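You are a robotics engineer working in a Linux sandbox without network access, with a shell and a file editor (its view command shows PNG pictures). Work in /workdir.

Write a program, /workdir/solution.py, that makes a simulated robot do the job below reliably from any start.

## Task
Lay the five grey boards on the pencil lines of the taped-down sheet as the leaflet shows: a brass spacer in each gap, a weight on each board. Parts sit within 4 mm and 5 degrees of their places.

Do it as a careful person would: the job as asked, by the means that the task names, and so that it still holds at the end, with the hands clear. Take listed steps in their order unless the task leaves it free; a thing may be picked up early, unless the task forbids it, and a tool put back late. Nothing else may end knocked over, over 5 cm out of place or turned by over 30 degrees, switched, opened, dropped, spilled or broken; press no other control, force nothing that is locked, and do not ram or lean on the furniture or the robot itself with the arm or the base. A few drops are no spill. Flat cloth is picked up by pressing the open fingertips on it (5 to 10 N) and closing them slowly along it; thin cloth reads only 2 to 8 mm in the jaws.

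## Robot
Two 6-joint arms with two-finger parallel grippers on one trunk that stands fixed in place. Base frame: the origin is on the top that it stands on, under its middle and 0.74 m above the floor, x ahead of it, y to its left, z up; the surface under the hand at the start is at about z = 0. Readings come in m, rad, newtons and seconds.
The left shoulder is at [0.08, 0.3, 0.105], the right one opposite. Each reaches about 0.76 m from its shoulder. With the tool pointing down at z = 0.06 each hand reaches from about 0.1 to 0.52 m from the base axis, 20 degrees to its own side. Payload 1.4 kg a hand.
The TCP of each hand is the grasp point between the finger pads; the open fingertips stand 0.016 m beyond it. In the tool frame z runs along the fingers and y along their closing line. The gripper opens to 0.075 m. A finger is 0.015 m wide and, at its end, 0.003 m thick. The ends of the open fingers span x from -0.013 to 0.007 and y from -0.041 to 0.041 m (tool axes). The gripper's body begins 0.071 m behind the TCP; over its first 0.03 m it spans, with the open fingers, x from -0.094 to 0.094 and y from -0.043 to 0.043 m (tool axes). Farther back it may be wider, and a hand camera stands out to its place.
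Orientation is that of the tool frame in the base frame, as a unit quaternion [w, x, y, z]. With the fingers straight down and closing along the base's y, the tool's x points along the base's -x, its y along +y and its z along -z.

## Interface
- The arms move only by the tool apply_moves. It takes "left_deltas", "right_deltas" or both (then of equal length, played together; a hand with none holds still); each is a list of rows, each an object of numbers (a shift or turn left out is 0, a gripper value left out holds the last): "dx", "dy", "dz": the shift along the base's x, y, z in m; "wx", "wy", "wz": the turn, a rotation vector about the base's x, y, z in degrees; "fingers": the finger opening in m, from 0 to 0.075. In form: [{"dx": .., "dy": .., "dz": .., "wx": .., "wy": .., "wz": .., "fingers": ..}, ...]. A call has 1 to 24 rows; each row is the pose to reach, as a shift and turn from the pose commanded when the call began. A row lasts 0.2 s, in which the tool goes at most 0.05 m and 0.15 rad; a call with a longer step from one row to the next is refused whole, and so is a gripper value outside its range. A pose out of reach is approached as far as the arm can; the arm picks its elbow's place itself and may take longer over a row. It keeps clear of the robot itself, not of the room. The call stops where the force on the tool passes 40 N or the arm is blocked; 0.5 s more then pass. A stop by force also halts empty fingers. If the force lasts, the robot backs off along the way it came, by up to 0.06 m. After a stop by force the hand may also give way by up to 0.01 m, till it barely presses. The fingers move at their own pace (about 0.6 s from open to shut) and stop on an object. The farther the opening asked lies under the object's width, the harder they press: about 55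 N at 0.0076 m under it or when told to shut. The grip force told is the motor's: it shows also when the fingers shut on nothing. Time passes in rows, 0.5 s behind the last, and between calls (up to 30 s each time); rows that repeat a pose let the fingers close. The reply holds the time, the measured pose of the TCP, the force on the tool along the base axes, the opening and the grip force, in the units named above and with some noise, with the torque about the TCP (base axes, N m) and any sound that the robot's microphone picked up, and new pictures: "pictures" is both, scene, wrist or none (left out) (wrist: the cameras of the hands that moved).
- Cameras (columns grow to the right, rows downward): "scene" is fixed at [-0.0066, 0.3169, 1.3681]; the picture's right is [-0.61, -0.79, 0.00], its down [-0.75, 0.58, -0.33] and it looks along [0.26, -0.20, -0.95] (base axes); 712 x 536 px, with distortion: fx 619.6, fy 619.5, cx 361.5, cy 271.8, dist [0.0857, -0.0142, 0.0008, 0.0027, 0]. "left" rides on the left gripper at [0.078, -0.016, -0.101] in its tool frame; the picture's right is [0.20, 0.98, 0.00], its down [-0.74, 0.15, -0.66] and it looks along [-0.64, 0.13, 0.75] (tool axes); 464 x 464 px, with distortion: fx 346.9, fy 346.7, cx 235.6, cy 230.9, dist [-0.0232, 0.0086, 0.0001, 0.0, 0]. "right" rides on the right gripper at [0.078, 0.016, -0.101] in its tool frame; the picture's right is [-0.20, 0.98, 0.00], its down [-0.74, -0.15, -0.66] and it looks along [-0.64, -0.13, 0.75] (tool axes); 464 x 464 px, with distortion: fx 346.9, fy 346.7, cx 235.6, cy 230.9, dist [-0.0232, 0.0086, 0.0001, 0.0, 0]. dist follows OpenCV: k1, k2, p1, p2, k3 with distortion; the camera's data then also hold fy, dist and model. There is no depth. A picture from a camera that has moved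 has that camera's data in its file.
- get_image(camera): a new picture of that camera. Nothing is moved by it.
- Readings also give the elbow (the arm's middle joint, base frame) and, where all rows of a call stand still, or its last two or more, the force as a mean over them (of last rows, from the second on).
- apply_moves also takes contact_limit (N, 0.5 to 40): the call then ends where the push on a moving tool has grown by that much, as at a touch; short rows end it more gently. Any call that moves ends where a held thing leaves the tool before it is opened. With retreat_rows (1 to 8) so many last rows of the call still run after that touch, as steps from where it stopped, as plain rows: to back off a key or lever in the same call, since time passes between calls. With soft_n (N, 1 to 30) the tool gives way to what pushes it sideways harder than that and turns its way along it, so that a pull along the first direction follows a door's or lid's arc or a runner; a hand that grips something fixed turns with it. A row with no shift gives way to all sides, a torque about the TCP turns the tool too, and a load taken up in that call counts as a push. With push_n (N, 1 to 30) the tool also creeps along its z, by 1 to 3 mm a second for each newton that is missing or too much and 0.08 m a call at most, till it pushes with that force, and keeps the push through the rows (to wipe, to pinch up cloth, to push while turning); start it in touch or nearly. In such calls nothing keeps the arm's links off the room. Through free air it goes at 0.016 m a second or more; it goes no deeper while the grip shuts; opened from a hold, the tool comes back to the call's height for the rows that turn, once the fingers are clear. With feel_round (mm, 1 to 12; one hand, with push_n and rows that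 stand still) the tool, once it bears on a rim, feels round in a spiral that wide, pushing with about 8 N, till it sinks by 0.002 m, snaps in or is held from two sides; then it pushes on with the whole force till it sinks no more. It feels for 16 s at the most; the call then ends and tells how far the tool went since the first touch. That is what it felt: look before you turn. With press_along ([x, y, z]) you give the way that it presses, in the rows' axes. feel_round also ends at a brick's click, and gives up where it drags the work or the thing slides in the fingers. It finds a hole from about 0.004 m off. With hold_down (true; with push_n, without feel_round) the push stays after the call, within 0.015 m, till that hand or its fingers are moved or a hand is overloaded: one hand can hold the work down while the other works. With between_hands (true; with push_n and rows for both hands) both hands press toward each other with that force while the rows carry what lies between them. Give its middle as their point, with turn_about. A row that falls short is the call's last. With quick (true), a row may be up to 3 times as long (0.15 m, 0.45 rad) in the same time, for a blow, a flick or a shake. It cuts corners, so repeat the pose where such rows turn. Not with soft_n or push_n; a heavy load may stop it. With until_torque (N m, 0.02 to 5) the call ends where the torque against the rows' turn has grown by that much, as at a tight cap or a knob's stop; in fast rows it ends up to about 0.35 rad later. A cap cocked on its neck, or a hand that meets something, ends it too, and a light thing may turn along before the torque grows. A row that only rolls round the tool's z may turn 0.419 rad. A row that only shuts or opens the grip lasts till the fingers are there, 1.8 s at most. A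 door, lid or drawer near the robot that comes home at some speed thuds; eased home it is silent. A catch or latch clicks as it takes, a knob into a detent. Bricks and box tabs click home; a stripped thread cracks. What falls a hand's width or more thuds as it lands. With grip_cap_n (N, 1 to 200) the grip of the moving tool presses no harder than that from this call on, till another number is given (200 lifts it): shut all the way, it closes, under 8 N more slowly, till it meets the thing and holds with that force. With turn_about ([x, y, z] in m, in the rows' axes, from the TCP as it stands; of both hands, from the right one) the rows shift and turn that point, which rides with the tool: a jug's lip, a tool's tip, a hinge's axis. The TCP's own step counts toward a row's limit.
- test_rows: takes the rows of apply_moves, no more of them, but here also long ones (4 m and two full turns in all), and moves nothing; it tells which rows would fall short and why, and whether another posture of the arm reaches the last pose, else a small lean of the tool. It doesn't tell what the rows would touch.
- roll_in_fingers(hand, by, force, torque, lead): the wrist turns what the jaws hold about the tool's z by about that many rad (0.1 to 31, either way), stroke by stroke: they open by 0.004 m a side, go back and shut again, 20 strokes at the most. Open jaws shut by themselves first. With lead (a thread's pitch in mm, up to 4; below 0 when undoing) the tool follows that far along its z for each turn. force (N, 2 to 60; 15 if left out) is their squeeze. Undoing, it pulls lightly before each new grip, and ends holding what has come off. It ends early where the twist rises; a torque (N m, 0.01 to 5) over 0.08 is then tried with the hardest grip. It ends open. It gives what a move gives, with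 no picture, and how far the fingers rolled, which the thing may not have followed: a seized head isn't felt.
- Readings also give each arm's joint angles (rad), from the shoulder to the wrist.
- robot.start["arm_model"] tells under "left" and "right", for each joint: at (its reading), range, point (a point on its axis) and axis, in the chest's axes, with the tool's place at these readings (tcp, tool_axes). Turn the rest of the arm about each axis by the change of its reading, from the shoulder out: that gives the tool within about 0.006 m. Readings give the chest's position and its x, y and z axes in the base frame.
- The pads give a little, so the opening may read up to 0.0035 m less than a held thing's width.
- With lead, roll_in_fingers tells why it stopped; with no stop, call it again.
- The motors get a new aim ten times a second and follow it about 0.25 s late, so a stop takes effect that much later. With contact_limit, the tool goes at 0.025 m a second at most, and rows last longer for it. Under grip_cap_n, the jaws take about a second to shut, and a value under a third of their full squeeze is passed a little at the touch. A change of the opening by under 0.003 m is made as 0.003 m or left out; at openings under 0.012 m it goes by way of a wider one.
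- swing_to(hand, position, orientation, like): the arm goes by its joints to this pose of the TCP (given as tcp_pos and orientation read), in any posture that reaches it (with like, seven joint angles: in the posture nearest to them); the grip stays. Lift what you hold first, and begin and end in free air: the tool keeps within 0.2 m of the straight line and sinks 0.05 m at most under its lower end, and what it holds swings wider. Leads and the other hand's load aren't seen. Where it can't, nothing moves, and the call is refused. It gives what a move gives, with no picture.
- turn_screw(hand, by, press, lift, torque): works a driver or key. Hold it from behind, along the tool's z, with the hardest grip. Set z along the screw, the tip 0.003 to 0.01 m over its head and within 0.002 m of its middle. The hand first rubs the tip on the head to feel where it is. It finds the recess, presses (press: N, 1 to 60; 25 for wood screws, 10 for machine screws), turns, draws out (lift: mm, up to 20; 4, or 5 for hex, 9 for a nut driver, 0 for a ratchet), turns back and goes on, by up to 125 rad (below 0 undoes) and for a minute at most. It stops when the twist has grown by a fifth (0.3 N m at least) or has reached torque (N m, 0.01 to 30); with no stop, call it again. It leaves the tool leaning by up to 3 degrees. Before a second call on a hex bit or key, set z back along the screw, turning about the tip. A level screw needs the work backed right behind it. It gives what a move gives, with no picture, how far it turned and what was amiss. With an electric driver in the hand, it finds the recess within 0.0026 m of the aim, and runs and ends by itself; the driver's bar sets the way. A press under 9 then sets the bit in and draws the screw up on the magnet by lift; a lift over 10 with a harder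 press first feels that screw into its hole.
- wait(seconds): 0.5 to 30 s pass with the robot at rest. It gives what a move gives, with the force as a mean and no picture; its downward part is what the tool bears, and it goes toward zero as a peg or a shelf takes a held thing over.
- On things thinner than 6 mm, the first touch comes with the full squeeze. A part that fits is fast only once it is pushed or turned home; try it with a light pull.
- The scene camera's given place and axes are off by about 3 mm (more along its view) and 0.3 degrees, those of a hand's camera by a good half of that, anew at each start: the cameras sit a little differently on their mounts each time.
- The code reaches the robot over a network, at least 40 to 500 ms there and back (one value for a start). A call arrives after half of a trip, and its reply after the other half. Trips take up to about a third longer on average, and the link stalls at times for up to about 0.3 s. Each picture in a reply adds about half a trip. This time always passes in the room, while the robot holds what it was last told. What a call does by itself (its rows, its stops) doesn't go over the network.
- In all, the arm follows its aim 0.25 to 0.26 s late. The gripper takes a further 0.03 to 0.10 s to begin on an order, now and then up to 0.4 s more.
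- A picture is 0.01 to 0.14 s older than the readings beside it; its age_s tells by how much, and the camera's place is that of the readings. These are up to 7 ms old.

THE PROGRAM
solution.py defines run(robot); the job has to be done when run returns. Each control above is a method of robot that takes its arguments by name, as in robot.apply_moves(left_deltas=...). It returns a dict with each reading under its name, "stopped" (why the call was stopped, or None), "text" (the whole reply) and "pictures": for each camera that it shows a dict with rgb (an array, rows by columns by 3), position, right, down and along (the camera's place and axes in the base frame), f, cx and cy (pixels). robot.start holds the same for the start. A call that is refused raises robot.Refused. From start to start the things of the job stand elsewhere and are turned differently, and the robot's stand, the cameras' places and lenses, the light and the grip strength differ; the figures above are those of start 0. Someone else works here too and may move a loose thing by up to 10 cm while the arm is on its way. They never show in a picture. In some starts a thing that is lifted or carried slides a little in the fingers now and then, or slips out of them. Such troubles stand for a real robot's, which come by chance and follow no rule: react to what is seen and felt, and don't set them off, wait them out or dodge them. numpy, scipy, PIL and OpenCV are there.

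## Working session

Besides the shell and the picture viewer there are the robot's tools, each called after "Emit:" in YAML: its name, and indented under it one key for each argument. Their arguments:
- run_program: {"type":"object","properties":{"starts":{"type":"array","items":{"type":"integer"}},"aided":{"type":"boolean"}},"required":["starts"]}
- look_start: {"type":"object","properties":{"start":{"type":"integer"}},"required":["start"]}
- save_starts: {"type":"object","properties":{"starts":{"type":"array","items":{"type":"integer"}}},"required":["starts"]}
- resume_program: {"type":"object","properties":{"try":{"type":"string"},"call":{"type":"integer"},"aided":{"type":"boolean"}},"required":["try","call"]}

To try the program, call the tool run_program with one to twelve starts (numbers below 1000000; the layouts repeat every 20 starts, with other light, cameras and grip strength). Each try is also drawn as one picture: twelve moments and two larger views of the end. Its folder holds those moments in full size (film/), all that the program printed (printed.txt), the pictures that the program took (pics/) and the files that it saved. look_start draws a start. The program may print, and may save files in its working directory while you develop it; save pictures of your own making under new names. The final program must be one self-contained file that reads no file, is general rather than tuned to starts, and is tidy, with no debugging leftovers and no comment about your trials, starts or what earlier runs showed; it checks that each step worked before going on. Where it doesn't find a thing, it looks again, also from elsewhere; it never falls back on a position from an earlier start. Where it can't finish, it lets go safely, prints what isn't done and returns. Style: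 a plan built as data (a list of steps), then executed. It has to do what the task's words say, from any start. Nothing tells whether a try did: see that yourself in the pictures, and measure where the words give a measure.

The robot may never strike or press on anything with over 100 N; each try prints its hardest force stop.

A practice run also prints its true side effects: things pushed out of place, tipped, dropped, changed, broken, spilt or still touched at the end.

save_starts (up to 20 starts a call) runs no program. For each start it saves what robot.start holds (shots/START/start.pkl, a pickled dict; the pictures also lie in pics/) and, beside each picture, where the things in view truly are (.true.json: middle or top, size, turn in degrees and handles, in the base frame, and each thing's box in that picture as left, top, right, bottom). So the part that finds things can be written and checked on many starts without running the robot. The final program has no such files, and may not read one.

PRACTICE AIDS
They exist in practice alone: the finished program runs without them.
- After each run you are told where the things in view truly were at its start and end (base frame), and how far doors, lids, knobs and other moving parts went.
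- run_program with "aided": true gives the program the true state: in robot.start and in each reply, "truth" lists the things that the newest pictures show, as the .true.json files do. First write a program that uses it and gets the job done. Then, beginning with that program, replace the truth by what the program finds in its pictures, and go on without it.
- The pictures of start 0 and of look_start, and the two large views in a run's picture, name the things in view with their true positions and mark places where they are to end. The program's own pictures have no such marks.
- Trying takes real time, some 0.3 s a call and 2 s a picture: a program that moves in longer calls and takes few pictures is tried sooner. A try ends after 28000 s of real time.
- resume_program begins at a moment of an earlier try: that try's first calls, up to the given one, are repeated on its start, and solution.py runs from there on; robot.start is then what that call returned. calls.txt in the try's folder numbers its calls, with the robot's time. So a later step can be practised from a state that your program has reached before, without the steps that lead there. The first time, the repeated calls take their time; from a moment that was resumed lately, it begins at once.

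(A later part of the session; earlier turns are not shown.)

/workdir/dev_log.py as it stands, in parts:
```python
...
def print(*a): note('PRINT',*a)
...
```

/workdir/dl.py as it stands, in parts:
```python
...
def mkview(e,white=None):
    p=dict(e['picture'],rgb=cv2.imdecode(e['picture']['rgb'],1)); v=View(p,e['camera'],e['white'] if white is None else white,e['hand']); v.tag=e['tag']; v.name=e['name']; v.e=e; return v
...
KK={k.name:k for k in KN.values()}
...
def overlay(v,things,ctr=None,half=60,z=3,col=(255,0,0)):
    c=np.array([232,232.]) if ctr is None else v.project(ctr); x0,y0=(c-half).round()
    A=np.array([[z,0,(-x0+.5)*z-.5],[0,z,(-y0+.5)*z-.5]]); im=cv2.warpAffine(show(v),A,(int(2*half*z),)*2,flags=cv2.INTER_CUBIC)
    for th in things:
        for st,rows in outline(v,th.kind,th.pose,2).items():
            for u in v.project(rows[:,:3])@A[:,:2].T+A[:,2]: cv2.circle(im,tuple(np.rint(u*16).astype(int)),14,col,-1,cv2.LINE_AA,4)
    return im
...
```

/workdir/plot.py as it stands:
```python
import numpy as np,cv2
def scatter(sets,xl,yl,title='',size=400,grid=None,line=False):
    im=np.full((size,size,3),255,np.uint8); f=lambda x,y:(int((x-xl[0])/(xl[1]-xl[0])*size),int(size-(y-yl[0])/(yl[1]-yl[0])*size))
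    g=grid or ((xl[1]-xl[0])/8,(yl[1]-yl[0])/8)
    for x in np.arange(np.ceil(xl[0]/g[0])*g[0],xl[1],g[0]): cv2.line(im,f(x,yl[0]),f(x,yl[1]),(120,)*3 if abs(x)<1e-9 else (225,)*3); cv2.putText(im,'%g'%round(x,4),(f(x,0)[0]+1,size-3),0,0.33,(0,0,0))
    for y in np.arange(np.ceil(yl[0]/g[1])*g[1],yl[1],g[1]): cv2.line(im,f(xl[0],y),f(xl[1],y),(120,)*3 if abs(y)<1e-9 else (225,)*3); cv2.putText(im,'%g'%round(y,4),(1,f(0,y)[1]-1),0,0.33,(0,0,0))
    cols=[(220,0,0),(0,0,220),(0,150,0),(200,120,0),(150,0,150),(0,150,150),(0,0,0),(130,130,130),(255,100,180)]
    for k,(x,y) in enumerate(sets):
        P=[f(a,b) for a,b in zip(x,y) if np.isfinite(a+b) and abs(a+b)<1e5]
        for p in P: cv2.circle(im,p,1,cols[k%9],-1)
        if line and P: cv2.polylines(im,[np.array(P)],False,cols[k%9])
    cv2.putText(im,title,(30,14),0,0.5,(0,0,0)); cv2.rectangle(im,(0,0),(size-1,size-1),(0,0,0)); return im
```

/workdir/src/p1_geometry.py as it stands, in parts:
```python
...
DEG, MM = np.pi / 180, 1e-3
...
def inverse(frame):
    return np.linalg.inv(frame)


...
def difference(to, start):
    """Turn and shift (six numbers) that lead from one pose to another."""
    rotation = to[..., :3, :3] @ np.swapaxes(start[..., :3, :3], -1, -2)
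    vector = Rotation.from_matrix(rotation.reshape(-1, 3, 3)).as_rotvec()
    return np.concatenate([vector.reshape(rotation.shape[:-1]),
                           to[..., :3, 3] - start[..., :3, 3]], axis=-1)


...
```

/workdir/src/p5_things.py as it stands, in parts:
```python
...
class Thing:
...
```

```bash
cd /workdir && cat dl.py && cat t11.py && ls runs
```

```text
import pickle,glob,json,time,sys
for _f in sorted(glob.glob('/workdir/src/p*.py')): exec(compile(open(_f).read(),_f,'exec'))
import lib0
from lib0 import sheetof
from plot import scatter
np.set_printoptions(precision=2,suppress=True,linewidth=170)
def alltruth(n):
    out=[]
    for f in glob.glob(f'/workdir/shots/{n%20}/pics/*.true.json'):
        for t in json.load(open(f))['things']:
            if not any(o['name']==t['name'] and length(np.array(o['centre'])-t['centre'])<0.004 for o in out): out.append(t)
    return out
SHEETS=[(.375,.06),(.375,.16),(.375,.16),(.375,.16),(.325,.01),(.375,.26),(.225,.16),(.325,.21),(.375,.06),(.375,.06),(.375,.01),(.375,.26),(.375,.06),(.375,.26),(.375,.16),(.375,.06),(.275,.11),(.275,.21),(.325,.06),(.375,.26)]
def toworld(sheet,n): return sheet@inverse(shift(*SHEETS[n%20],SHEET_HEIGHT))
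def mkview(e,white=None):
    p=dict(e['picture'],rgb=cv2.imdecode(e['picture']['rgb'],1)); v=View(p,e['camera'],e['white'] if white is None else white,e['hand']); v.tag=e['tag']; v.name=e['name']; v.e=e; return v
class FakeRobot:
    def __init__(s,n): s.start=pickle.load(open(f'/workdir/shots/{n%20}/start.pkl','rb'))
def mkarms(n,d=None):
    arms=[Arm(FakeRobot(n),k) for k in('left','right')]
    for a in arms:
        if d and a.name in d: a.errors=d[a.name]['errors']; a.nominal_mount=d[a.name]['mount']; a.white=d[a.name]['white']
    return arms
def loadrun(run):
    d=pickle.load(open(f'/workdir/runs/{run}/data.pkl','rb')); n=int(run.split('start')[1]); V=[]
    for e in d['views']:
        if e['tag']=='cal': continue
        v=mkview(e)
        if e['name']=='scene': v=mkview(e,paper_white(v,d['sheet'])); v.doubt=0.005
        V.append(v)
    W=toworld(d['sheet'],n); T=alltruth(n)
    for t in T: t['at']=carried(W,t['centre'])
    return d,V,T
def show(v,gamma=0.75): return (255*np.clip(v.smooth*0.9,0,1)**gamma).astype(np.uint8)
RUNS=[f'007_start{n}' for n in (0,1,3,5,10,11,12,13,16,18)]
KN={'grey floor board':FLOOR,'long wall board':LONG_WALL,'short wall board':SHORT_WALL,'brass spacer':SPACER,'large iron weight':LARGE_WEIGHT,'small iron weight':SMALL_WEIGHT}
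KK={k.name:k for k in KN.values()}
def bbmid(th):
    c=np.vstack([s.corners for s in th.kind.solids]); return carried(th.pose,(c.min(0)+c.max(0))/2)
def overlay(v,things,ctr=None,half=60,z=3,col=(255,0,0)):
    c=np.array([232,232.]) if ctr is None else v.project(ctr); x0,y0=(c-half).round()
    A=np.array([[z,0,(-x0+.5)*z-.5],[0,z,(-y0+.5)*z-.5]]); im=cv2.warpAffine(show(v),A,(int(2*half*z),)*2,flags=cv2.INTER_CUBIC)
    for th in things:
        for st,rows in outline(v,th.kind,th.pose,2).items():
            for u in v.project(rows[:,:3])@A[:,:2].T+A[:,2]: cv2.circle(im,tuple(np.rint(u*16).astype(int)),14,col,-1,cv2.LINE_AA,4)
    return im
def compare(things,T):
    used=set(); out=[]
    for t in T:
        if t['name'] not in KN: continue
        c=[th for th in things if th.kind is KN[t['name']] and length(bbmid(th)-t['at'])<0.03]
        if not c: out.append(f"MISS {t['name']} {t['centre']}"); continue
        th=c[0]; used.add(th); e=(bbmid(th)-t['at'])*1e3; tilt=np.degrees(np.arccos(min(1,abs(th.pose[2,2]) if th.kind.stuff=='card' else th.pose[2,2])))
        if length(e)>4 or abs(tilt-t['tilt'])>8: out.append(f"{th.kind.name} {e.round(1)} {round(tilt)} {t['tilt']}")
    for th in things:
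        if th not in used: out.append(f"EXTRA {th.kind.name} {(th.middle*1e3).round()}")
    return '; '.join(out)
def heightmap(room,things=()):
    h=np.zeros(ROOM_CELLS[:2]); ij=np.rint((room.unseen-ROOM_CORNER)/CELL).astype(int); np.maximum.at(h,(ij[:,0],ij[:,1]),room.unseen[:,2])
    im=cv2.applyColorMap(np.clip(h/0.3*255,0,255).astype(np.uint8),cv2.COLORMAP_TURBO)[::-1,::-1,::-1]; im=cv2.resize(im,None,fx=3,fy=3,interpolation=cv2.INTER_NEAREST).copy()
    px=lambda P:np.rint(np.c_[(ROOM_CELLS[1]-.5-(P[:,1]-ROOM_CORNER[1])/CELL)*3,(ROOM_CELLS[0]-.5-(P[:,0]-ROOM_CORNER[0])/CELL)*3]).astype(np.int32)
    cv2.polylines(im,[px(carried(room.sheet,rectangle(MAT,MAT)))],True,(255,255,255))
    for th in room.things: cv2.polylines(im,[cv2.convexHull(px(np.vstack(th.hulls())))],True,(255,255,0))
    return im
from dl import *
import os
FLIP=int(os.environ.get('FLIP',0))
def truth_things(n):
    out=[]
    for t in alltruth(n):
        if t['name'] not in KN: continue
        k=KN[t['name']]; R=about(Z,(t['yaw']+90)*DEG)
        if k is FLOOR: R=R@about(X,90*DEG)
        if k is SPACER and t['tilt']>2: R=R@about(Z,FLIP*np.pi)@(about(X,t['tilt']*DEG) if t['tilt']>25 else about(Y,t['tilt']*DEG))
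        th=Thing(k,pose(R)); th.pose[:3,3]+=t['centre']-bbmid(th); out.append(th)
    return out
H=BOARD
STEPS=[(FLOOR,0,0,H/2,0),(LARGE_WEIGHT,0,0,H,0)]+[(LONG_WALL,0,s*.0875,H/2,0) for s in(-1,1)]+[(SHORT_WALL,s*.0975,0,H/2,90) for s in(1,-1)]
STEPS+=[(SPACER,.069,0,.0003,90),(SPACER,0,.059,.0003,0),(SPACER,0,-.059,.0003,0),(SPACER,-.069,0,.0003,90)]+[(SMALL_WEIGHT,x,y,H,0) for x,y in((.099,0),(0,.089),(0,-.089),(-.099,0))]
if __name__=='__main__':
  for n in map(int,sys.argv[1:]):
    arms=mkarms(n); room=Room(shift(*SHEETS[n],SHEET_HEIGHT),arms); room.things=truth_things(n); t0=time.time()
    c=room.unseen; l=c-room.sheet[:3,3]
    keep=((abs(l[:,1])<0.165)&(l[:,0]>0.175+0.2*c[:,2]))|(c[:,0]>0.75)|((abs(l[:,0]+0.045)<0.015)&(abs(l[:,1]+0.535)<0.065)&(c[:,2]<0.12))
    room.clear_away(~keep); out=[]
    for k,x,y,z,yaw in STEPS:
        goal=room.sheet@pose(about(Z,yaw*DEG),[x,y,z])
        for it in range(4):
            th=[t for t in room.things if t.kind is k and not t.laid]
            if not th: out.append('-'); break
            try: m=best_move(room,arms,th,goal,lambda n:0)
            except Trouble as e: out.append(f'FAIL({k.name} {[t.middle.round(3).tolist() for t in th]})'); break
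            out.append(f"{k.name[:2] if k is SPACER else k.name[0]+k.name.split()[1][:2]}{m.arm.name[0].upper()}{m.cost:.0f}/{np.degrees(np.arccos(min(1,-m.tool[2,2]))):.0f}{'' if m.final else '>'}")
            m.thing.pose=m.goal; m.thing.laid=m.final
            if m.final: break
    print(n,'%.0fs'%(time.time()-t0),' '.join(out),flush=True)
002_start1
003_start0
004_start0
005_start10
006_start24
006_start7
006_start9
007_start0
007_start1
007_start10
007_start11
007_start12
007_start13
007_start16
007_start17
007_start18
007_start3
007_start5
007_start6
008_start6
009_start11
009_start5
```

View /workdir/start0/pics/000_scene.png

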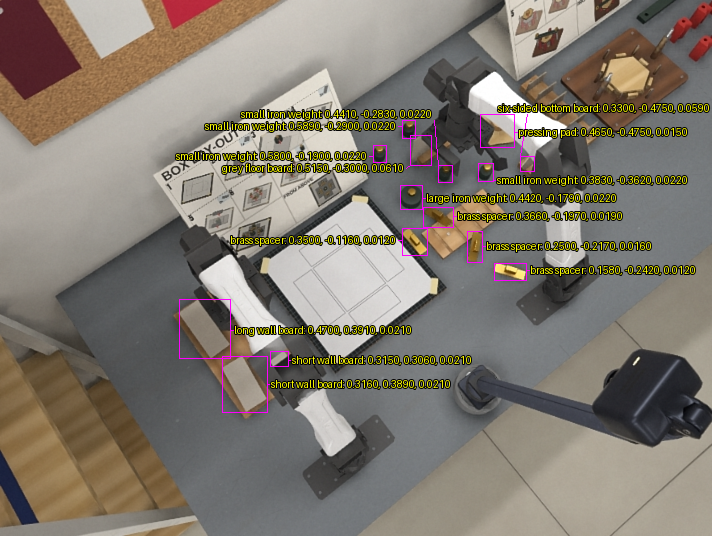

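Emit:
run_program:
  starts: [0,1,5,6]
  aided: true

```text
start 0: the program ran to its end; ended at 398 s after 185 calls; force stops 0; side effects: none; picture: runs/010_start0/film.png
truly, at the start (base frame, m): grey floor board middle [0.515, -0.3, 0.061], turned 0.0 degrees; long wall board middle [0.47, 0.391, 0.021], turned -90.0 degrees; long wall board middle [0.472, 0.3, 0.021], turned -92.0 degrees; short wall board middle [0.316, 0.389, 0.021], turned -95.0 degrees; short wall board middle [0.315, 0.306, 0.021], turned -92.0 degrees; brass spacer middle [0.366, -0.197, 0.019], turned 102.0 degrees; brass spacer middle [0.35, -0.116, 0.012], turned -90.0 degrees; brass spacer middle [0.25, -0.217, 0.016], turned -139.0 degrees; brass spacer middle [0.158, -0.242, 0.012], turned 124.0 degrees; large iron weight middle [0.442, -0.179, 0.022], turned 1.0 degrees; small iron weight middle [0.383, -0.362, 0.022], turned 47.0 degrees; small iron weight middle [0.58, -0.19, 0.022], turned -31.0 degrees; small iron weight middle [0.441, -0.283, 0.022], turned -69.0 degrees; small iron weight middle [0.589, -0.29, 0.022], turned -124.0 degrees; six-sided bottom board middle [0.33, -0.475, 0.059], turned -180.0 degrees; pressing pad middle [0.465, -0.475, 0.015], turned -90.0 degrees
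truly, at the end (base frame, m): grey floor board middle [0.372, 0.072, 0.013], turned -93.0 degrees; long wall board middle [0.47, 0.391, 0.021], turned -90.0 degrees; long wall board middle [0.472, 0.3, 0.021], turned -92.0 degrees; short wall board middle [0.316, 0.389, 0.021], turned -95.0 degrees; short wall board middle [0.315, 0.306, 0.021], turned -92.0 degrees; brass spacer middle [0.366, -0.197, 0.019], turned 102.0 degrees; brass spacer middle [0.35, -0.116, 0.012], turned -90.0 degrees; brass spacer middle [0.25, -0.217, 0.016], turned -139.0 degrees; brass spacer middle [0.158, -0.242, 0.012], turned 124.0 degrees; large iron weight middle [0.442, -0.179, 0.022], turned 1.0 degrees; small iron weight middle [0.383, -0.362, 0.022], turned 47.0 degrees; small iron weight middle [0.58, -0.19, 0.022], turned -31.0 degrees; small iron weight middle [0.441, -0.283, 0.022], turned -69.0 degrees; small iron weight middle [0.589, -0.29, 0.022], turned -124.0 degrees; six-sided bottom board middle [0.33, -0.475, 0.059], turned -180.0 degrees; small wall board middle [0.31, -0.615, 0.029], turned -90.0 degrees

start 1: the program ran to its end; ended at 546 s after 239 calls; force stops 0; side effects: none; picture: runs/010_start1/film.png
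truly, at the start (base frame, m): grey floor board middle [0.515, -0.2, 0.061], turned 0.0 degrees; long wall board middle [0.471, 0.483, 0.021], turned -89.0 degrees; long wall board middle [0.472, 0.41, 0.021], turned -90.0 degrees; short wall board middle [0.324, 0.492, 0.021], turned -88.0 degrees; short wall board middle [0.32, 0.401, 0.021], turned -73.0 degrees; brass spacer middle [0.644, -0.084, 0.012], turned 133.0 degrees; brass spacer middle [0.233, -0.162, 0.012], turned 80.0 degrees; brass spacer middle [0.351, -0.05, 0.021], turned -109.0 degrees; brass spacer middle [0.201, -0.232, 0.012], turned 51.0 degrees; large iron weight middle [0.168, -0.078, 0.022], turned -25.0 degrees; small iron weight middle [0.589, -0.249, 0.022], turned 68.0 degrees; small iron weight middle [0.325, -0.279, 0.022], turned -2.0 degrees; small iron weight middle [0.184, 0.05, 0.022], turned -151.0 degrees; small iron weight middle [0.421, -0.224, 0.022], turned 63.0 degrees; six-sided bottom board middle [0.33, -0.375, 0.059], turned -180.0 degrees; pressing pad middle [0.465, -0.375, 0.015], turned -90.0 degrees
truly, at the end (base frame, m): grey floor board middle [0.377, 0.169, 0.013], turned -94.0 degrees; long wall board middle [0.471, 0.483, 0.021], turned -89.0 degrees; long wall board middle [0.472, 0.41, 0.021], turned -90.0 degrees; short wall board middle [0.324, 0.492, 0.021], turned -88.0 degrees; short wall board middle [0.32, 0.401, 0.021], turned -73.0 degrees; brass spacer middle [0.644, -0.084, 0.012], turned 133.0 degrees; brass spacer middle [0.233, -0.162, 0.012], turned 80.0 degrees; brass spacer middle [0.351, -0.05, 0.021], turned -109.0 degrees; brass spacer middle [0.201, -0.232, 0.012], turned 51.0 degrees; large iron weight middle [0.168, -0.078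, 0.022], turned -25.0 degrees; small iron weight middle [0.589, -0.249, 0.022], turned 68.0 degrees; small iron weight middle [0.325, -0.279, 0.022], turned -2.0 degrees; small iron weight middle [0.184, 0.05, 0.022], turned -151.0 degrees; small iron weight middle [0.421, -0.224, 0.022], turned 63.0 degrees; small wall board middle [0.31, -0.515, 0.029], turned -90.0 degrees; six-sided bottom board middle [0.33, -0.375, 0.059], turned -180.0 degrees

start 5: the program ran to its end; ended at 495 s after 197 calls; force stops 0; side effects: none; picture: runs/010_start5/film.png
truly, at the start (base frame, m): grey floor board middle [0.515, -0.1, 0.061], turned 0.0 degrees; long wall board middle [0.469, 0.592, 0.021], turned -86.0 degrees; long wall board middle [0.472, 0.498, 0.021], turned -89.0 degrees; short wall board middle [0.324, 0.586, 0.021], turned -89.0 degrees; short wall board middle [0.332, 0.495, 0.021], turned -92.0 degrees; brass spacer middle [0.661, 0.024, 0.012], turned -96.0 degrees; brass spacer middle [0.155, -0.17, 0.012], turned -157.0 degrees; brass spacer middle [0.64, -0.135, 0.012], turned -9.0 degrees; brass spacer middle [0.411, 0.017, 0.012], turned 88.0 degrees; large iron weight middle [0.501, 0.053, 0.022], turned -92.0 degrees; small iron weight middle [0.397, -0.131, 0.022], turned 11.0 degrees; small iron weight middle [0.403, -0.056, 0.022], turned 72.0 degrees; small iron weight middle [0.114, 0.004, 0.022], turned 17.0 degrees; small iron weight middle [0.45, -0.189, 0.022], turned -170.0 degrees; six-sided bottom board middle [0.33, -0.275, 0.059], turned -180.0 degrees; pressing pad middle [0.465, -0.275, 0.015], turned -90.0 degrees
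truly, at the end (base frame, m): grey floor board middle [0.381, 0.261, 0.013], turned -80.0 degrees; long wall board middle [0.469, 0.592, 0.021], turned -86.0 degrees; long wall board middle [0.472, 0.498, 0.021], turned -89.0 degrees; short wall board middle [0.324, 0.586, 0.021], turned -89.0 degrees; short wall board middle [0.332, 0.495, 0.021], turned -92.0 degrees; brass spacer middle [0.661, 0.024, 0.012], turned -96.0 degrees; brass spacer middle [0.155, -0.17, 0.012], turned -157.0 degrees; brass spacer middle [0.64, -0.135, 0.012], turned -9.0 degrees; brass spacer middle [0.411, 0.017, 0.012], turned 88.0 degrees; large iron weight middle [0.501, 0.053, 0.022], turned -92.0 degrees; small iron weight middle [0.397, -0.131, 0.022], turned 11.0 degrees; small iron weight middle [0.403, -0.056, 0.022], turned 72.0 degrees; small iron weight middle [0.114, 0.004, 0.022], turned 17.0 degrees; small iron weight middle [0.45, -0.189, 0.022], turned -170.0 degrees; small wall board middle [0.31, -0.415, 0.029], turned -90.0 degrees; small wall board middle [0.346, -0.415, 0.029], turned -90.0 degrees

start 6: the program ran to its end; ended at 646 s after 235 calls; force stops 0; side effects: none; picture: runs/010_start6/film.png
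truly, at the start (base frame, m): grey floor board middle [0.365, -0.2, 0.061], turned 0.0 degrees; long wall board middle [0.322, 0.49, 0.021], turned -88.0 degrees; long wall board middle [0.322, 0.4, 0.021], turned -92.0 degrees; short wall board middle [0.172, 0.49, 0.021], turned -91.0 degrees; short wall board middle [0.167, 0.406, 0.021], turned -83.0 degrees; brass spacer middle [0.258, -0.115, 0.012], turned 83.0 degrees; brass spacer middle [0.302, -0.195, 0.012], turned 178.0 degrees; brass spacer middle [-0.03, -0.193, 0.012], turned -155.0 degrees; brass spacer middle [0.417, -0.3, 0.012], turned 19.0 degrees; large iron weight middle [0.522, -0.161, 0.022], turned 145.0 degrees; small iron weight middle [0.485, -0.067, 0.022], turned -138.0 degrees; small iron weight middle [0.303, -0.271, 0.022], turned 32.0 degrees; small iron weight middle [0.276, -0.032, 0.022], turned 95.0 degrees; small iron weight middle [0.396, -0.101, 0.022], turned -77.0 degrees; leaflet middle [0.501, 0.193, 0.133], turned -90.0 degrees; pressing pad middle [0.315, -0.375, 0.015], turned -90.0 degrees
truly, at the end (base frame, m): grey floor board middle [0.365, -0.2, 0.061], turned 0.0 degrees; long wall board middle [0.322, 0.49, 0.021], turned -88.0 degrees; long wall board middle [0.322, 0.4, 0.021], turned -92.0 degrees; short wall board middle [0.172, 0.49, 0.021], turned -91.0 degrees; short wall board middle [0.167, 0.406, 0.021], turned -83.0 degrees; brass spacer middle [0.258, -0.115, 0.012], turned 83.0 degrees; brass spacer middle [0.302, -0.195, 0.012], turned 178.0 degrees; brass spacer middle [-0.03, -0.193, 0.012], turned -155.0 degrees; brass spacer middle [0.417, -0.3, 0.012], turned 19.0 degrees; large iron weight middle [0.522, -0.161, 0.022], turned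 145.0 degrees; small iron weight middle [0.485, -0.067, 0.022], turned -138.0 degrees; small iron weight middle [0.303, -0.271, 0.022], turned 32.0 degrees; small iron weight middle [0.276, -0.032, 0.022], turned 95.0 degrees; small iron weight middle [0.396, -0.101, 0.022], turned -77.0 degrees; small wall board middle [0.16, -0.515, 0.029], turned -90.0 degrees; six-sided bottom board middle [0.18, -0.375, 0.059], turned -180.0 degrees
```

```bash
cd /workdir && for s in 0 1 5 6; do echo == $s; cut -c1-220 runs/010_start$s/events.txt | head -50; done
```

```text
== 0
   24     50 calibrated left 11
   51    111 calibrated right 22
  115    246 stock 51 fbo lwa lwa lwe ssp ssp ssp ssp swa swa swe swe swe
  115    246 ADVANCE floor board (middle)
  115    246 MOVE floor board [514.7 -301.8 62.1] right cost 25 tilt 21 w 0.0023 final
  120    286   fit locate floor board [51, 52] 0.41 [0.5 -0.6 3.7] [0.1 -1.1 0.0]
  120    286 PRINT floor board (middle): the floor board is not where it was thought to be
  130    299 stock 57 fbo lwa lwa lwe ssp ssp ssp ssp swa swa swe swe swe
  130    299 ADVANCE floor board (middle)
  130    299 MOVE floor board [514.6 -301.7 61.9] right cost 33 tilt 30 w 0.0023 final
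  134    307   fit locate floor board [57, 58] 0.58 [0.4 0.9 1.1] [-0.5 -1.7 0.1]
  139    318   picked, width 0.0019
  149    340   put
  153    343   fit locate floor board [59, 60] 0.89 [-2.4 12.1 0.1] [-0.1 0.1 -3.2]
  153    343   => fault 9.51 [-2.4 12.1 0.1] [-0.1 0.1 -3.2]
  153    343 ADVANCE floor board (middle)
  158    355   fit locate floor board [61, 62] 0.87 [-0.1 -0.1 0.2] [0.2 0.1 -0.1]
  166    370   slid left
  170    374   fit locate floor board [63, 64] 0.87 [-2.2 12.4 -0.5] [0.3 0.0 -3.1]
  170    374   => fault 9.67 [-2.2 12.4 -0.5] [0.3 0.0 -3.1]
  170    374 ADVANCE floor board (middle)
  174    378   fit locate floor board [65, 66] 0.80 [-0.3 -0.1 1.0] [-0.9 0.1 -0.2]
  180    391   slid left
  184    393   fit locate floor board [67, 68] 0.82 [-2.3 12.1 0.2] [-0.3 0.1 -3.1]
  184    393   => fault 9.47 [-2.3 12.1 0.2] [-0.3 0.1 -3.1]
  184    393 PRINT Not done: floor board (middle) and all after it.
  185    398 END 69 views
== 1
   25     54 calibrated left 11
   48    111 calibrated right 21
  118    264 stock 52 lwa lwe ssp ssp ssp ssp swa swa swa swe swe swe swe
  118    264 ADVANCE floor board (middle)
  164    388 stock 73 fbo lwa lwe ssp ssp ssp ssp swa swa swa swe swe swe swe
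  164    388 MOVE floor board [518.0 -209.6 60.3] right cost 20 tilt 40 w 0.0023 final
  169    414   fit locate floor board [73, 74] 0.54 [2.1 1.9 -0.0] [0.7 -1.9 0.4]
  174    426   picked, width 0.0019
  184    451   put
  188    455   fit locate floor board [75, 76] 0.91 [2.2 12.2 -0.2] [0.0 0.1 -3.7]
  188    455   => fault 9.53 [2.2 12.2 -0.2] [0.0 0.1 -3.7]
  188    455 ADVANCE floor board (middle)
  194    470   fit locate floor board [77, 78] 0.89 [0.1 -0.4 0.5] [-0.0 0.2 0.1]
  201    484   slid left
  205    487   fit locate floor board [79, 80] 0.91 [2.3 11.5 -0.5] [0.1 -0.0 -3.6]
  205    487   => fault 8.99 [2.3 11.5 -0.5] [0.1 -0.0 -3.6]
  205    487 ADVANCE floor board (middle)
  209    491   fit locate floor board [81, 82] 0.78 [0.3 -0.1 0.4] [-0.2 0.2 -0.0]
  218    509   slid left
  222    512   fit locate floor board [83, 84] 0.81 [2.6 9.4 -0.5] [0.2 0.3 -4.0]
  222    512   => fault 7.53 [2.6 9.4 -0.5] [0.2 0.3 -4.0]
  222    512 ADVANCE floor board (middle)
  226    520   fit locate floor board [85, 86] 0.89 [-0.2 -0.6 0.3] [-0.1 -0.3 -0.0]
  234    536   slid left
  238    540   fit locate floor board [87, 88] 0.83 [2.7 8.2 -0.4] [0.4 0.4 -4.1]
  238    540   => fault 6.67 [2.7 8.2 -0.4] [0.4 0.4 -4.1]
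  238    540 PRINT Not done: floor board (middle) and all after it.
  239    546 END 89 views
== 5
   26     66 calibrated left 11
   50    122 calibrated right 21
  111    272 stock 48 fbo lwa lwa lwe ssp ssp ssp ssp swa swa swe swe swe
  111    272 ADVANCE floor board (middle)
  111    272 MOVE floor board [514.9 -90.7 60.4] right cost 12 tilt 40 w 0.0023 final
  115    308   fit locate floor board [48, 49] 0.65 [-0.7 -0.9 0.6] [0.7 -0.9 -0.0]
  120    323   picked, width 0.0019
  134    360   put
  138    366   fit locate floor board [50, 51] 0.92 [23.1 -5.0 -0.4] [0.1 -0.0 10.7]
  138    366   => fault 18.19 [23.1 -5.0 -0.4] [0.1 -0.0 10.7]
  138    366 ADVANCE floor board (middle)
  144    383   fit locate floor board [52, 53] 0.88 [-0.4 -0.5 0.4] [-0.2 -0.0 -0.1]
  155    410   slid left
  159    415   fit locate floor board [54, 55] 0.89 [12.5 -0.4 -0.0] [-0.2 -0.1 10.5]
  159    415   => fault 11.72 [12.5 -0.4 -0.0] [-0.2 -0.1 10.5]
  159    415 ADVANCE floor board (middle)
  163    422   fit locate floor board [56, 57] 0.84 [0.2 -0.2 0.0] [0.1 0.1 0.1]
  174    449   slid left
  178    454   fit locate floor board [58, 59] 0.81 [6.7 0.1 0.1] [0.1 -0.1 10.0]
  178    454   => fault 11.07 [6.7 0.1 0.1] [0.1 -0.1 10.0]
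  178    454 ADVANCE floor board (middle)
  182    459   fit locate floor board [60, 61] 0.89 [-0.1 -0.0 -0.2] [-0.0 -0.2 -0.0]
  192    484   slid left
  196    489   fit locate floor board [62, 63] 0.90 [5.9 0.5 -0.1] [-0.0 -0.0 9.8]
  196    489   => fault 10.86 [5.9 0.5 -0.1] [-0.0 -0.0 9.8]
  196    489 PRINT Not done: floor board (middle) and all after it.
  197    495 END 64 views
== 6
   24     56 calibrated left 11
   47    118 calibrated right 21
  100    262 stock 45 lwa lwa lwe ssp ssp ssp ssp swa swa swe swe swe swe
  100    262 ADVANCE floor board (middle)
  125    358 stock 57 lwa lwa lwe ssp ssp ssp ssp swa swa swe swe swe swe
  177    508 stock 80 fbo lwa lwa lwe ssp ssp ssp ssp swa swa swe swe swe swe
  177    508 MOVE floor board [363.0 -198.9 61.4] right cost 8 tilt 10 w 0.0023 final
  182    532   fit locate floor board [80, 81] 0.38 [-2.2 1.6 2.6] [-0.7 -1.4 0.6]
  182    532 PRINT floor board (middle): the floor board is not where it was thought to be
  192    552 stock 86 fbo lwa lwa lwe ssp ssp ssp ssp swa swa swe swe swe swe
  192    552 ADVANCE floor board (middle)
  192    552 MOVE floor board [361.5 -197.3 61.7] right cost 9 tilt 10 w 0.0023 final
  196    564   fit locate floor board [86, 87] 0.50 [-0.1 0.9 1.7] [-0.0 -2.3 -0.2]
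  196    564 PRINT floor board (middle): the floor board is not where it was thought to be
  206    583 stock 92 fbo lwa lwa lwe ssp ssp ssp ssp swa swa swe swe swe swe
  206    583 ADVANCE floor board (middle)
  206    583 MOVE floor board [360.8 -196.8 61.2] right cost 9 tilt 20 w 0.0023 final
  210    592   fit locate floor board [92, 93] 0.45 [5.6 4.8 -1.8] [2.3 -2.2 2.7]
  210    592 PRINT floor board (middle): the floor board is not where it was thought to be
  220    611 stock 98 fbo lwa lwa lwe ssp ssp ssp ssp swa swa swe swe swe swe
  220    611 ADVANCE floor board (middle)
  220    611 MOVE floor board [361.0 -197.2 61.5] right cost 10 tilt 20 w 0.0023 final
  224    622   fit locate floor board [98, 99] 0.35 [4.6 6.3 -1.6] [1.3 -2.5 2.1]
  224    622 PRINT floor board (middle): the floor board is not where it was thought to be
  234    640 stock 104 fbo lwa lwa lwe ssp ssp ssp ssp swa swa swe swe swe swe
  234    640 PRINT Not done: floor board (middle) and all after it.
  235    646 END 104 views
```

View /workdir/runs/010_start0/film.png

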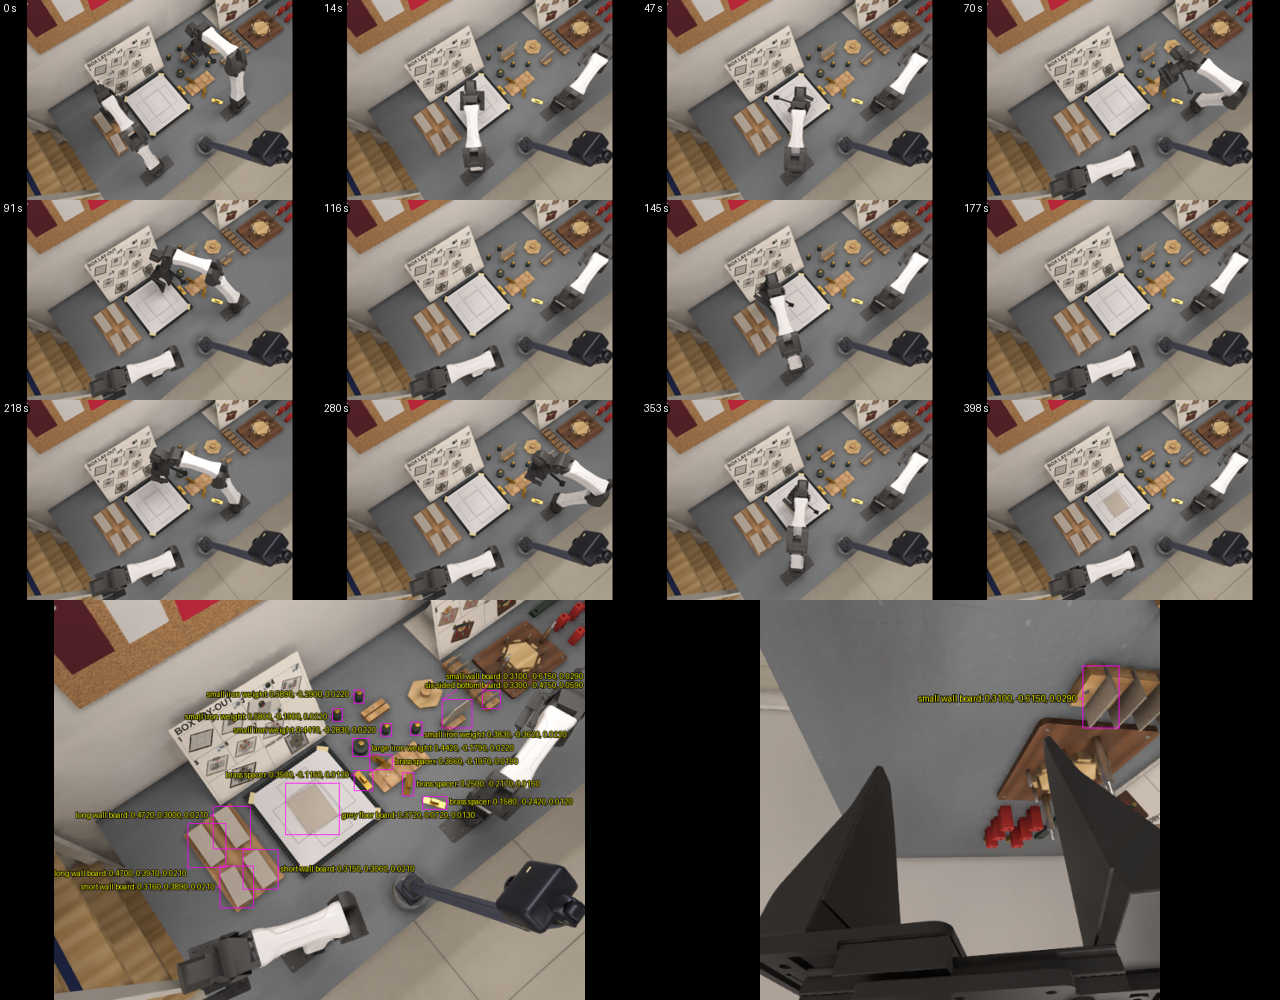

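```bash
cd /workdir && cat > t14.py <<'E'
from dl import *
for run in sys.argv[1:]:
    d=pickle.load(open(f'runs/{run}/data.pkl','rb')); print(run, d['sheet'][:3,3])
    for name,tag,load,shake,rest,want,got,jw,j,aim,trim,n in d['ease']:
        e=difference(got,want); print(n,name,tag,load,shake,rest,(want[:3,3]*1e3).round(1),'err',(e[3:]*1e3).round(1),(e[:3]/DEG).round(1),'trim',(trim*1e3).round(0), 'tilt %.0f'%np.degrees(np.arccos(-want[2,2])))
E
python3 t14.py 010_start0 010_start5; sed -n 158,168p runs/010_start0/calls.txt | cut -c1-400
```

```text
010_start0 [0.37 0.06 0.01]
136 right pick 0.0 1.8 8 [ 512.1 -341.3  127.4] err [-0.6  1.2  1.5] [-0.1 -0.1  0.1] trim [0. 0. 0. 0. 0. 0.] tilt 31
137 right pick 0.0 1.3 4 [ 513.4 -348.4  115.4] err [-0.7  0.7 -0.8] [-0.   0.1 -0. ] trim [-1.  2.  0. -2. -1. -1.] tilt 31
139 right pick 0.02 1.0 0 [ 509.  -347.9  136.6] err [-1.1  1.1 -7. ] [ 0.7  0.6 -0.2] trim [-1.  2.  0. -2. -1. -1.] tilt 31
142 right put 0.02 1.8 8 [326.8  15.9  65.3] err [-0.3  0.3  1.3] [-0.1  0.   0.1] trim [-1.  2.  0. -2. -1. -1.] tilt 66
143 right put 0.02 1.3 5 [326.8  15.9  54.8] err [-0.3  1.8  4.5] [ 1.1  0.6 -0.4] trim [-2.  2.  3. -5. -2. -1.] tilt 66
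160 left slide 0.0 1.8 8 [366.3  68.7  45.1] err [-0.4 -0.7  0.8] [ 0. -0. -0.] trim [0. 0. 0. 0. 0. 0.] tilt 10
161 left slide 0.0 1.3 4 [368.6  69.2  26.9] err [-1.3 -0.5  3.6] [ 0.1 -0.1 -0.4] trim [-1.  0.  2. -2. -0. -1.] tilt 10
162 left slide 0.0 1.3 5 [371.3  57.1  26.9] err [0.7 1.8 3.5] [ 0.  -0.4 -0.2] trim [-1.  0.  2. -2. -0. -1.] tilt 10
163 left slide 0.0 1.3 5 [369.5  55.   26.9] err [2.1 3.3 3.6] [ 0.1 -0.3 -0. ] trim [-1.  0.  2. -2. -0. -1.] tilt 10
164 left slide 0.0 1.3 5 [368.   53.4  26.9] err [2.3 3.  3.6] [-0.1 -0.5 -0. ] trim [-1.  0.  2. -2. -0. -1.] tilt 10
176 left slide 0.0 1.8 8 [374.1  74.1  46.1] err [-0.2  1.  -0.6] [-0.   0.2  0.1] trim [-1.  0.  2. -2. -0. -1.] tilt 11
177 left slide 0.0 1.3 4 [372.7  71.9  27.8] err [0.4 1.7 3.1] [-0.1  0.1  0.2] trim [ 0. -0.  0. -1.  0. -0.] tilt 11
178 left slide 0.0 1.3 5 [375.   59.7  27.8] err [-0.1  2.   3.1] [-0.1  0.2 -0.2] trim [ 0. -0.  0. -1.  0. -0.] tilt 11
010_start5 [0.37 0.27 0.01]
117 right pick 0.0 1.8 8 [ 513.2 -101.3  123.6] err [ 1.1 -0.9 -0.8] [-0.1  0.1 -0.3] trim [0. 0. 0. 0. 0. 0.] tilt 41
118 right pick 0.0 1.3 4 [513.3 -92.2 113. ] err [-0.5 -0.1  2.9] [ 0.1 -0.3  0.2] trim [ 1. -1.  1.  1. -1. -2.] tilt 41
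120 right pick 0.02 1.0 0 [512.1 -92.9 134.9] err [-0.3  1.2  1.2] [-0.1 -0.1  0.1] trim [ 1. -1.  1.  1. -1. -2.] tilt 41
124 right put 0.02 1.8 8 [382.8 213.1  54.9] err [-1.   1.5  0.2] [-0.1 -0.2  0.4] trim [ 1. -1.  1.  1. -1. -2.] tilt 71
125 right put 0.02 1.8 8 [382.8 213.1  54.9] err [-1.3  0.5 -1.9] [-0.2  0.2  0. ] trim [-0. -2.  2.  1.  1.  1.] tilt 71
126 right put 0.02 1.8 8 [382.8 213.1  54.9] err [-0.4 -1.  -2. ] [-0.4  0.4 -0.1] trim [-1. -3.  3. -2.  0.  0.] tilt 71
127 right put 0.02 1.8 8 [382.8 213.1  54.9] err [-0.7 -0.8 -0.9] [-0.   0.1  0.2] trim [-1. -2.  2. -7.  0. -1.] tilt 71
128 right put 0.02 1.3 5 [382.8 213.1  44.4] err [-0.2  0.5  1.9] [ 0.3 -0.2  0.1] trim [-1. -1. -2. -4.  3. -1.] tilt 71
146 left slide 0.0 1.8 8 [391.7 260.4  45.1] err [ 1.1 -0.6  0.8] [-0.  -0.3 -0.1] trim [0. 0. 0. 0. 0. 0.] tilt 10
147 left slide 0.0 1.3 4 [393.9 261.4  26.8] err [-0.1  0.5  3.8] [-0.1 -0.1 -0.1] trim [-1.  1.  1.  2. -0. -0.] tilt 10
148 left slide 0.0 1.3 5 [371.  267.4  26.8] err [ 6.4 -1.   4. ] [-0.3 -1.4  0.1] trim [-1.  1.  1.  2. -0. -0.] tilt 10
149 left slide 0.0 1.3 5 [365.2 268.8  26.8] err [ 7.7 -1.3  4.4] [-0.3 -1.8 -0.4] trim [-1.  1.  1.  2. -0. -0.] tilt 10
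150 left slide 0.0 1.3 5 [363.5 269.2  26.8] err [ 8.5 -2.2  4. ] [-0.2 -2.1 -0.3] trim [-1.  1.  1.  2. -0. -0.] tilt 10
151 left slide 0.0 1.3 5 [362.6 270.   26.8] err [ 9.2 -2.1  4.1] [-0.2 -2.4 -0.3] trim [-1.  1.  1.  2. -0. -0.] tilt 10
152 left slide 0.0 1.3 5 [362.  270.   26.8] err [ 8.4 -1.9  4.1] [-0.3 -2.1 -0.1] trim [-1.  1.  1.  2. -0. -0.] tilt 10
153 left slide 0.0 1.3 5 [362.6 269.8  26.8] err [ 5.5 -1.3  4.2] [-0.1 -1.5 -0.2] trim [-1.  1.  1.  2. -0. -0.] tilt 10
165 left slide 0.0 1.8 8 [387.1 266.8  44.9] err [-0.8  0.3 -0.4] [0.1 0.3 0.2] trim [-1.  1.  1.  2. -0. -0.] tilt 0
166 left slide 0.0 1.3 4 [387.1 266.8  26.4] err [0.5 1.2 3.4] [-0.1 -0.3 -0. ] trim [-0. -0.  1. -0. -1. -2.] tilt 0
167 left slide 0.0 1.3 5 [374.4 267.5  26.4] err [ 5.2 -0.1  4.1] [-0.2 -1.3  0. ] trim [-0. -0.  1. -0. -1. -2.] tilt 0
168 left slide 0.0 1.3 5 [370.4 268.5  26.4] err [ 5.2 -0.8  4. ] [-0.2 -1.4 -0. ] trim [-0. -0.  1. -0. -1. -2.] tilt 0
169 left slide 0.0 1.3 5 [370.  269.3  26.4] err [ 4.3 -0.2  4.3] [-0.3 -1.1 -0.1] trim [-0. -0.  1. -0. -1. -2.] tilt 0
170 left slide 0.0 1.3 5 [370.8 268.9  26.4] err [3.7 0.3 4. ] [-0.4 -1.1  0.2] trim [-0. -0.  1. -0. -1. -2.] tilt 0
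171 left slide 0.0 1.3 5 [371.5 268.3  26.4] err [3.  0.5 3.9] [-0.3 -0.9  0. ] trim [-0. -0.  1. -0. -1. -2.] tilt 0
172 left slide 0.0 1.3 5 [372.2 268.1  26.4] err [1.6 0.7 3.8] [-0.2 -0.5  0. ] trim [-0. -0.  1. -0. -1. -2.] tilt 0
184 left slide 0.0 1.8 8 [378.4 273.7  45.3] err [-0.2  1.4 -0.6] [ 0.1 -0.   0. ] trim [-0. -0.  1. -0. -1. -2.] tilt 10
185 left slide 0.0 1.3 4 [379.5 271.5  27. ] err [-0.2  0.5  3.8] [ 0.1 -0.1  0.2] trim [ 1.  0. -1.  1. -2. -0.] tilt 10
186 left slide 0.0 1.3 5 [373.5 271.7  27. ] err [ 5.1 -1.9  4.2] [-0.5 -1.1  0.1] trim [ 1.  0. -1.  1. -2. -0.] tilt 10
187 left slide 0.0 1.3 5 [368.8 273.9  27. ] err [ 5.6 -2.   4.4] [-0.5 -1.2 -0.3] trim [ 1.  0. -1.  1. -2. -0.] tilt 10
188 left slide 0.0 1.3 5 [367.8 274.2  27. ] err [ 6.4 -2.2  4.5] [-0.5 -1.3 -0.2] trim [ 1.  0. -1.  1. -2. -0.] tilt 10
189 left slide 0.0 1.3 5 [367.1 274.4  27. ] err [ 6.7 -3.   4.3] [-0.7 -1.7 -0.2] trim [ 1.  0. -1.  1. -2. -0.] tilt 10
190 left slide 0.0 1.3 5 [366.7 275.2  27. ] err [ 6.9 -3.3  4.7] [-0.6 -1.8 -0.1] trim [ 1.  0. -1.  1. -2. -0.] tilt 10
158 354.9 s get_image
159 356.2 s apply_moves
160 358.7 s apply_moves
161 361.5 s apply_moves
162 364.1 s apply_moves
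163 365.8 s apply_moves
164 367.6 s apply_moves
165 368.4 s apply_moves
166 369.9 s apply_moves
167 372.1 s apply_moves
168 372.1 s get_image
```

```bash
cd /workdir && cat > vf.py <<'E'
# show fits: vf.py run idx...  (indices into fits list) or 'all'
from dl import *
run=sys.argv[1]; d=pickle.load(open(f'runs/{run}/data.pkl','rb')); F=d['fits']
want=[int(a) for a in sys.argv[2:]]
ims=[]
for tag,name,idx,p0,p1,b in F:
    if idx[0] in want:
        for i in idx:
            e=d['views'][i]; v=mkview(e)
            if 'drift' in e and tag=='locate': v.camera=inverse(e['drift'])@v.camera
            im=overlay(v,[Thing(KK[name],p1)],None,232,1); cv2.putText(im,f'{i} {b:.2f}',(5,20),0,0.6,(255,255,0),2); ims.append(im)
while len(ims)%4: ims.append(ims[0]*0)
cv2.imwrite('v/a.png',np.vstack([np.hstack(ims[i:i+4]) for i in range(0,len(ims),4)])[...,::-1])
E
python3 vf.py 010_start6 80 86 92 98
```

```text
(no output)
```

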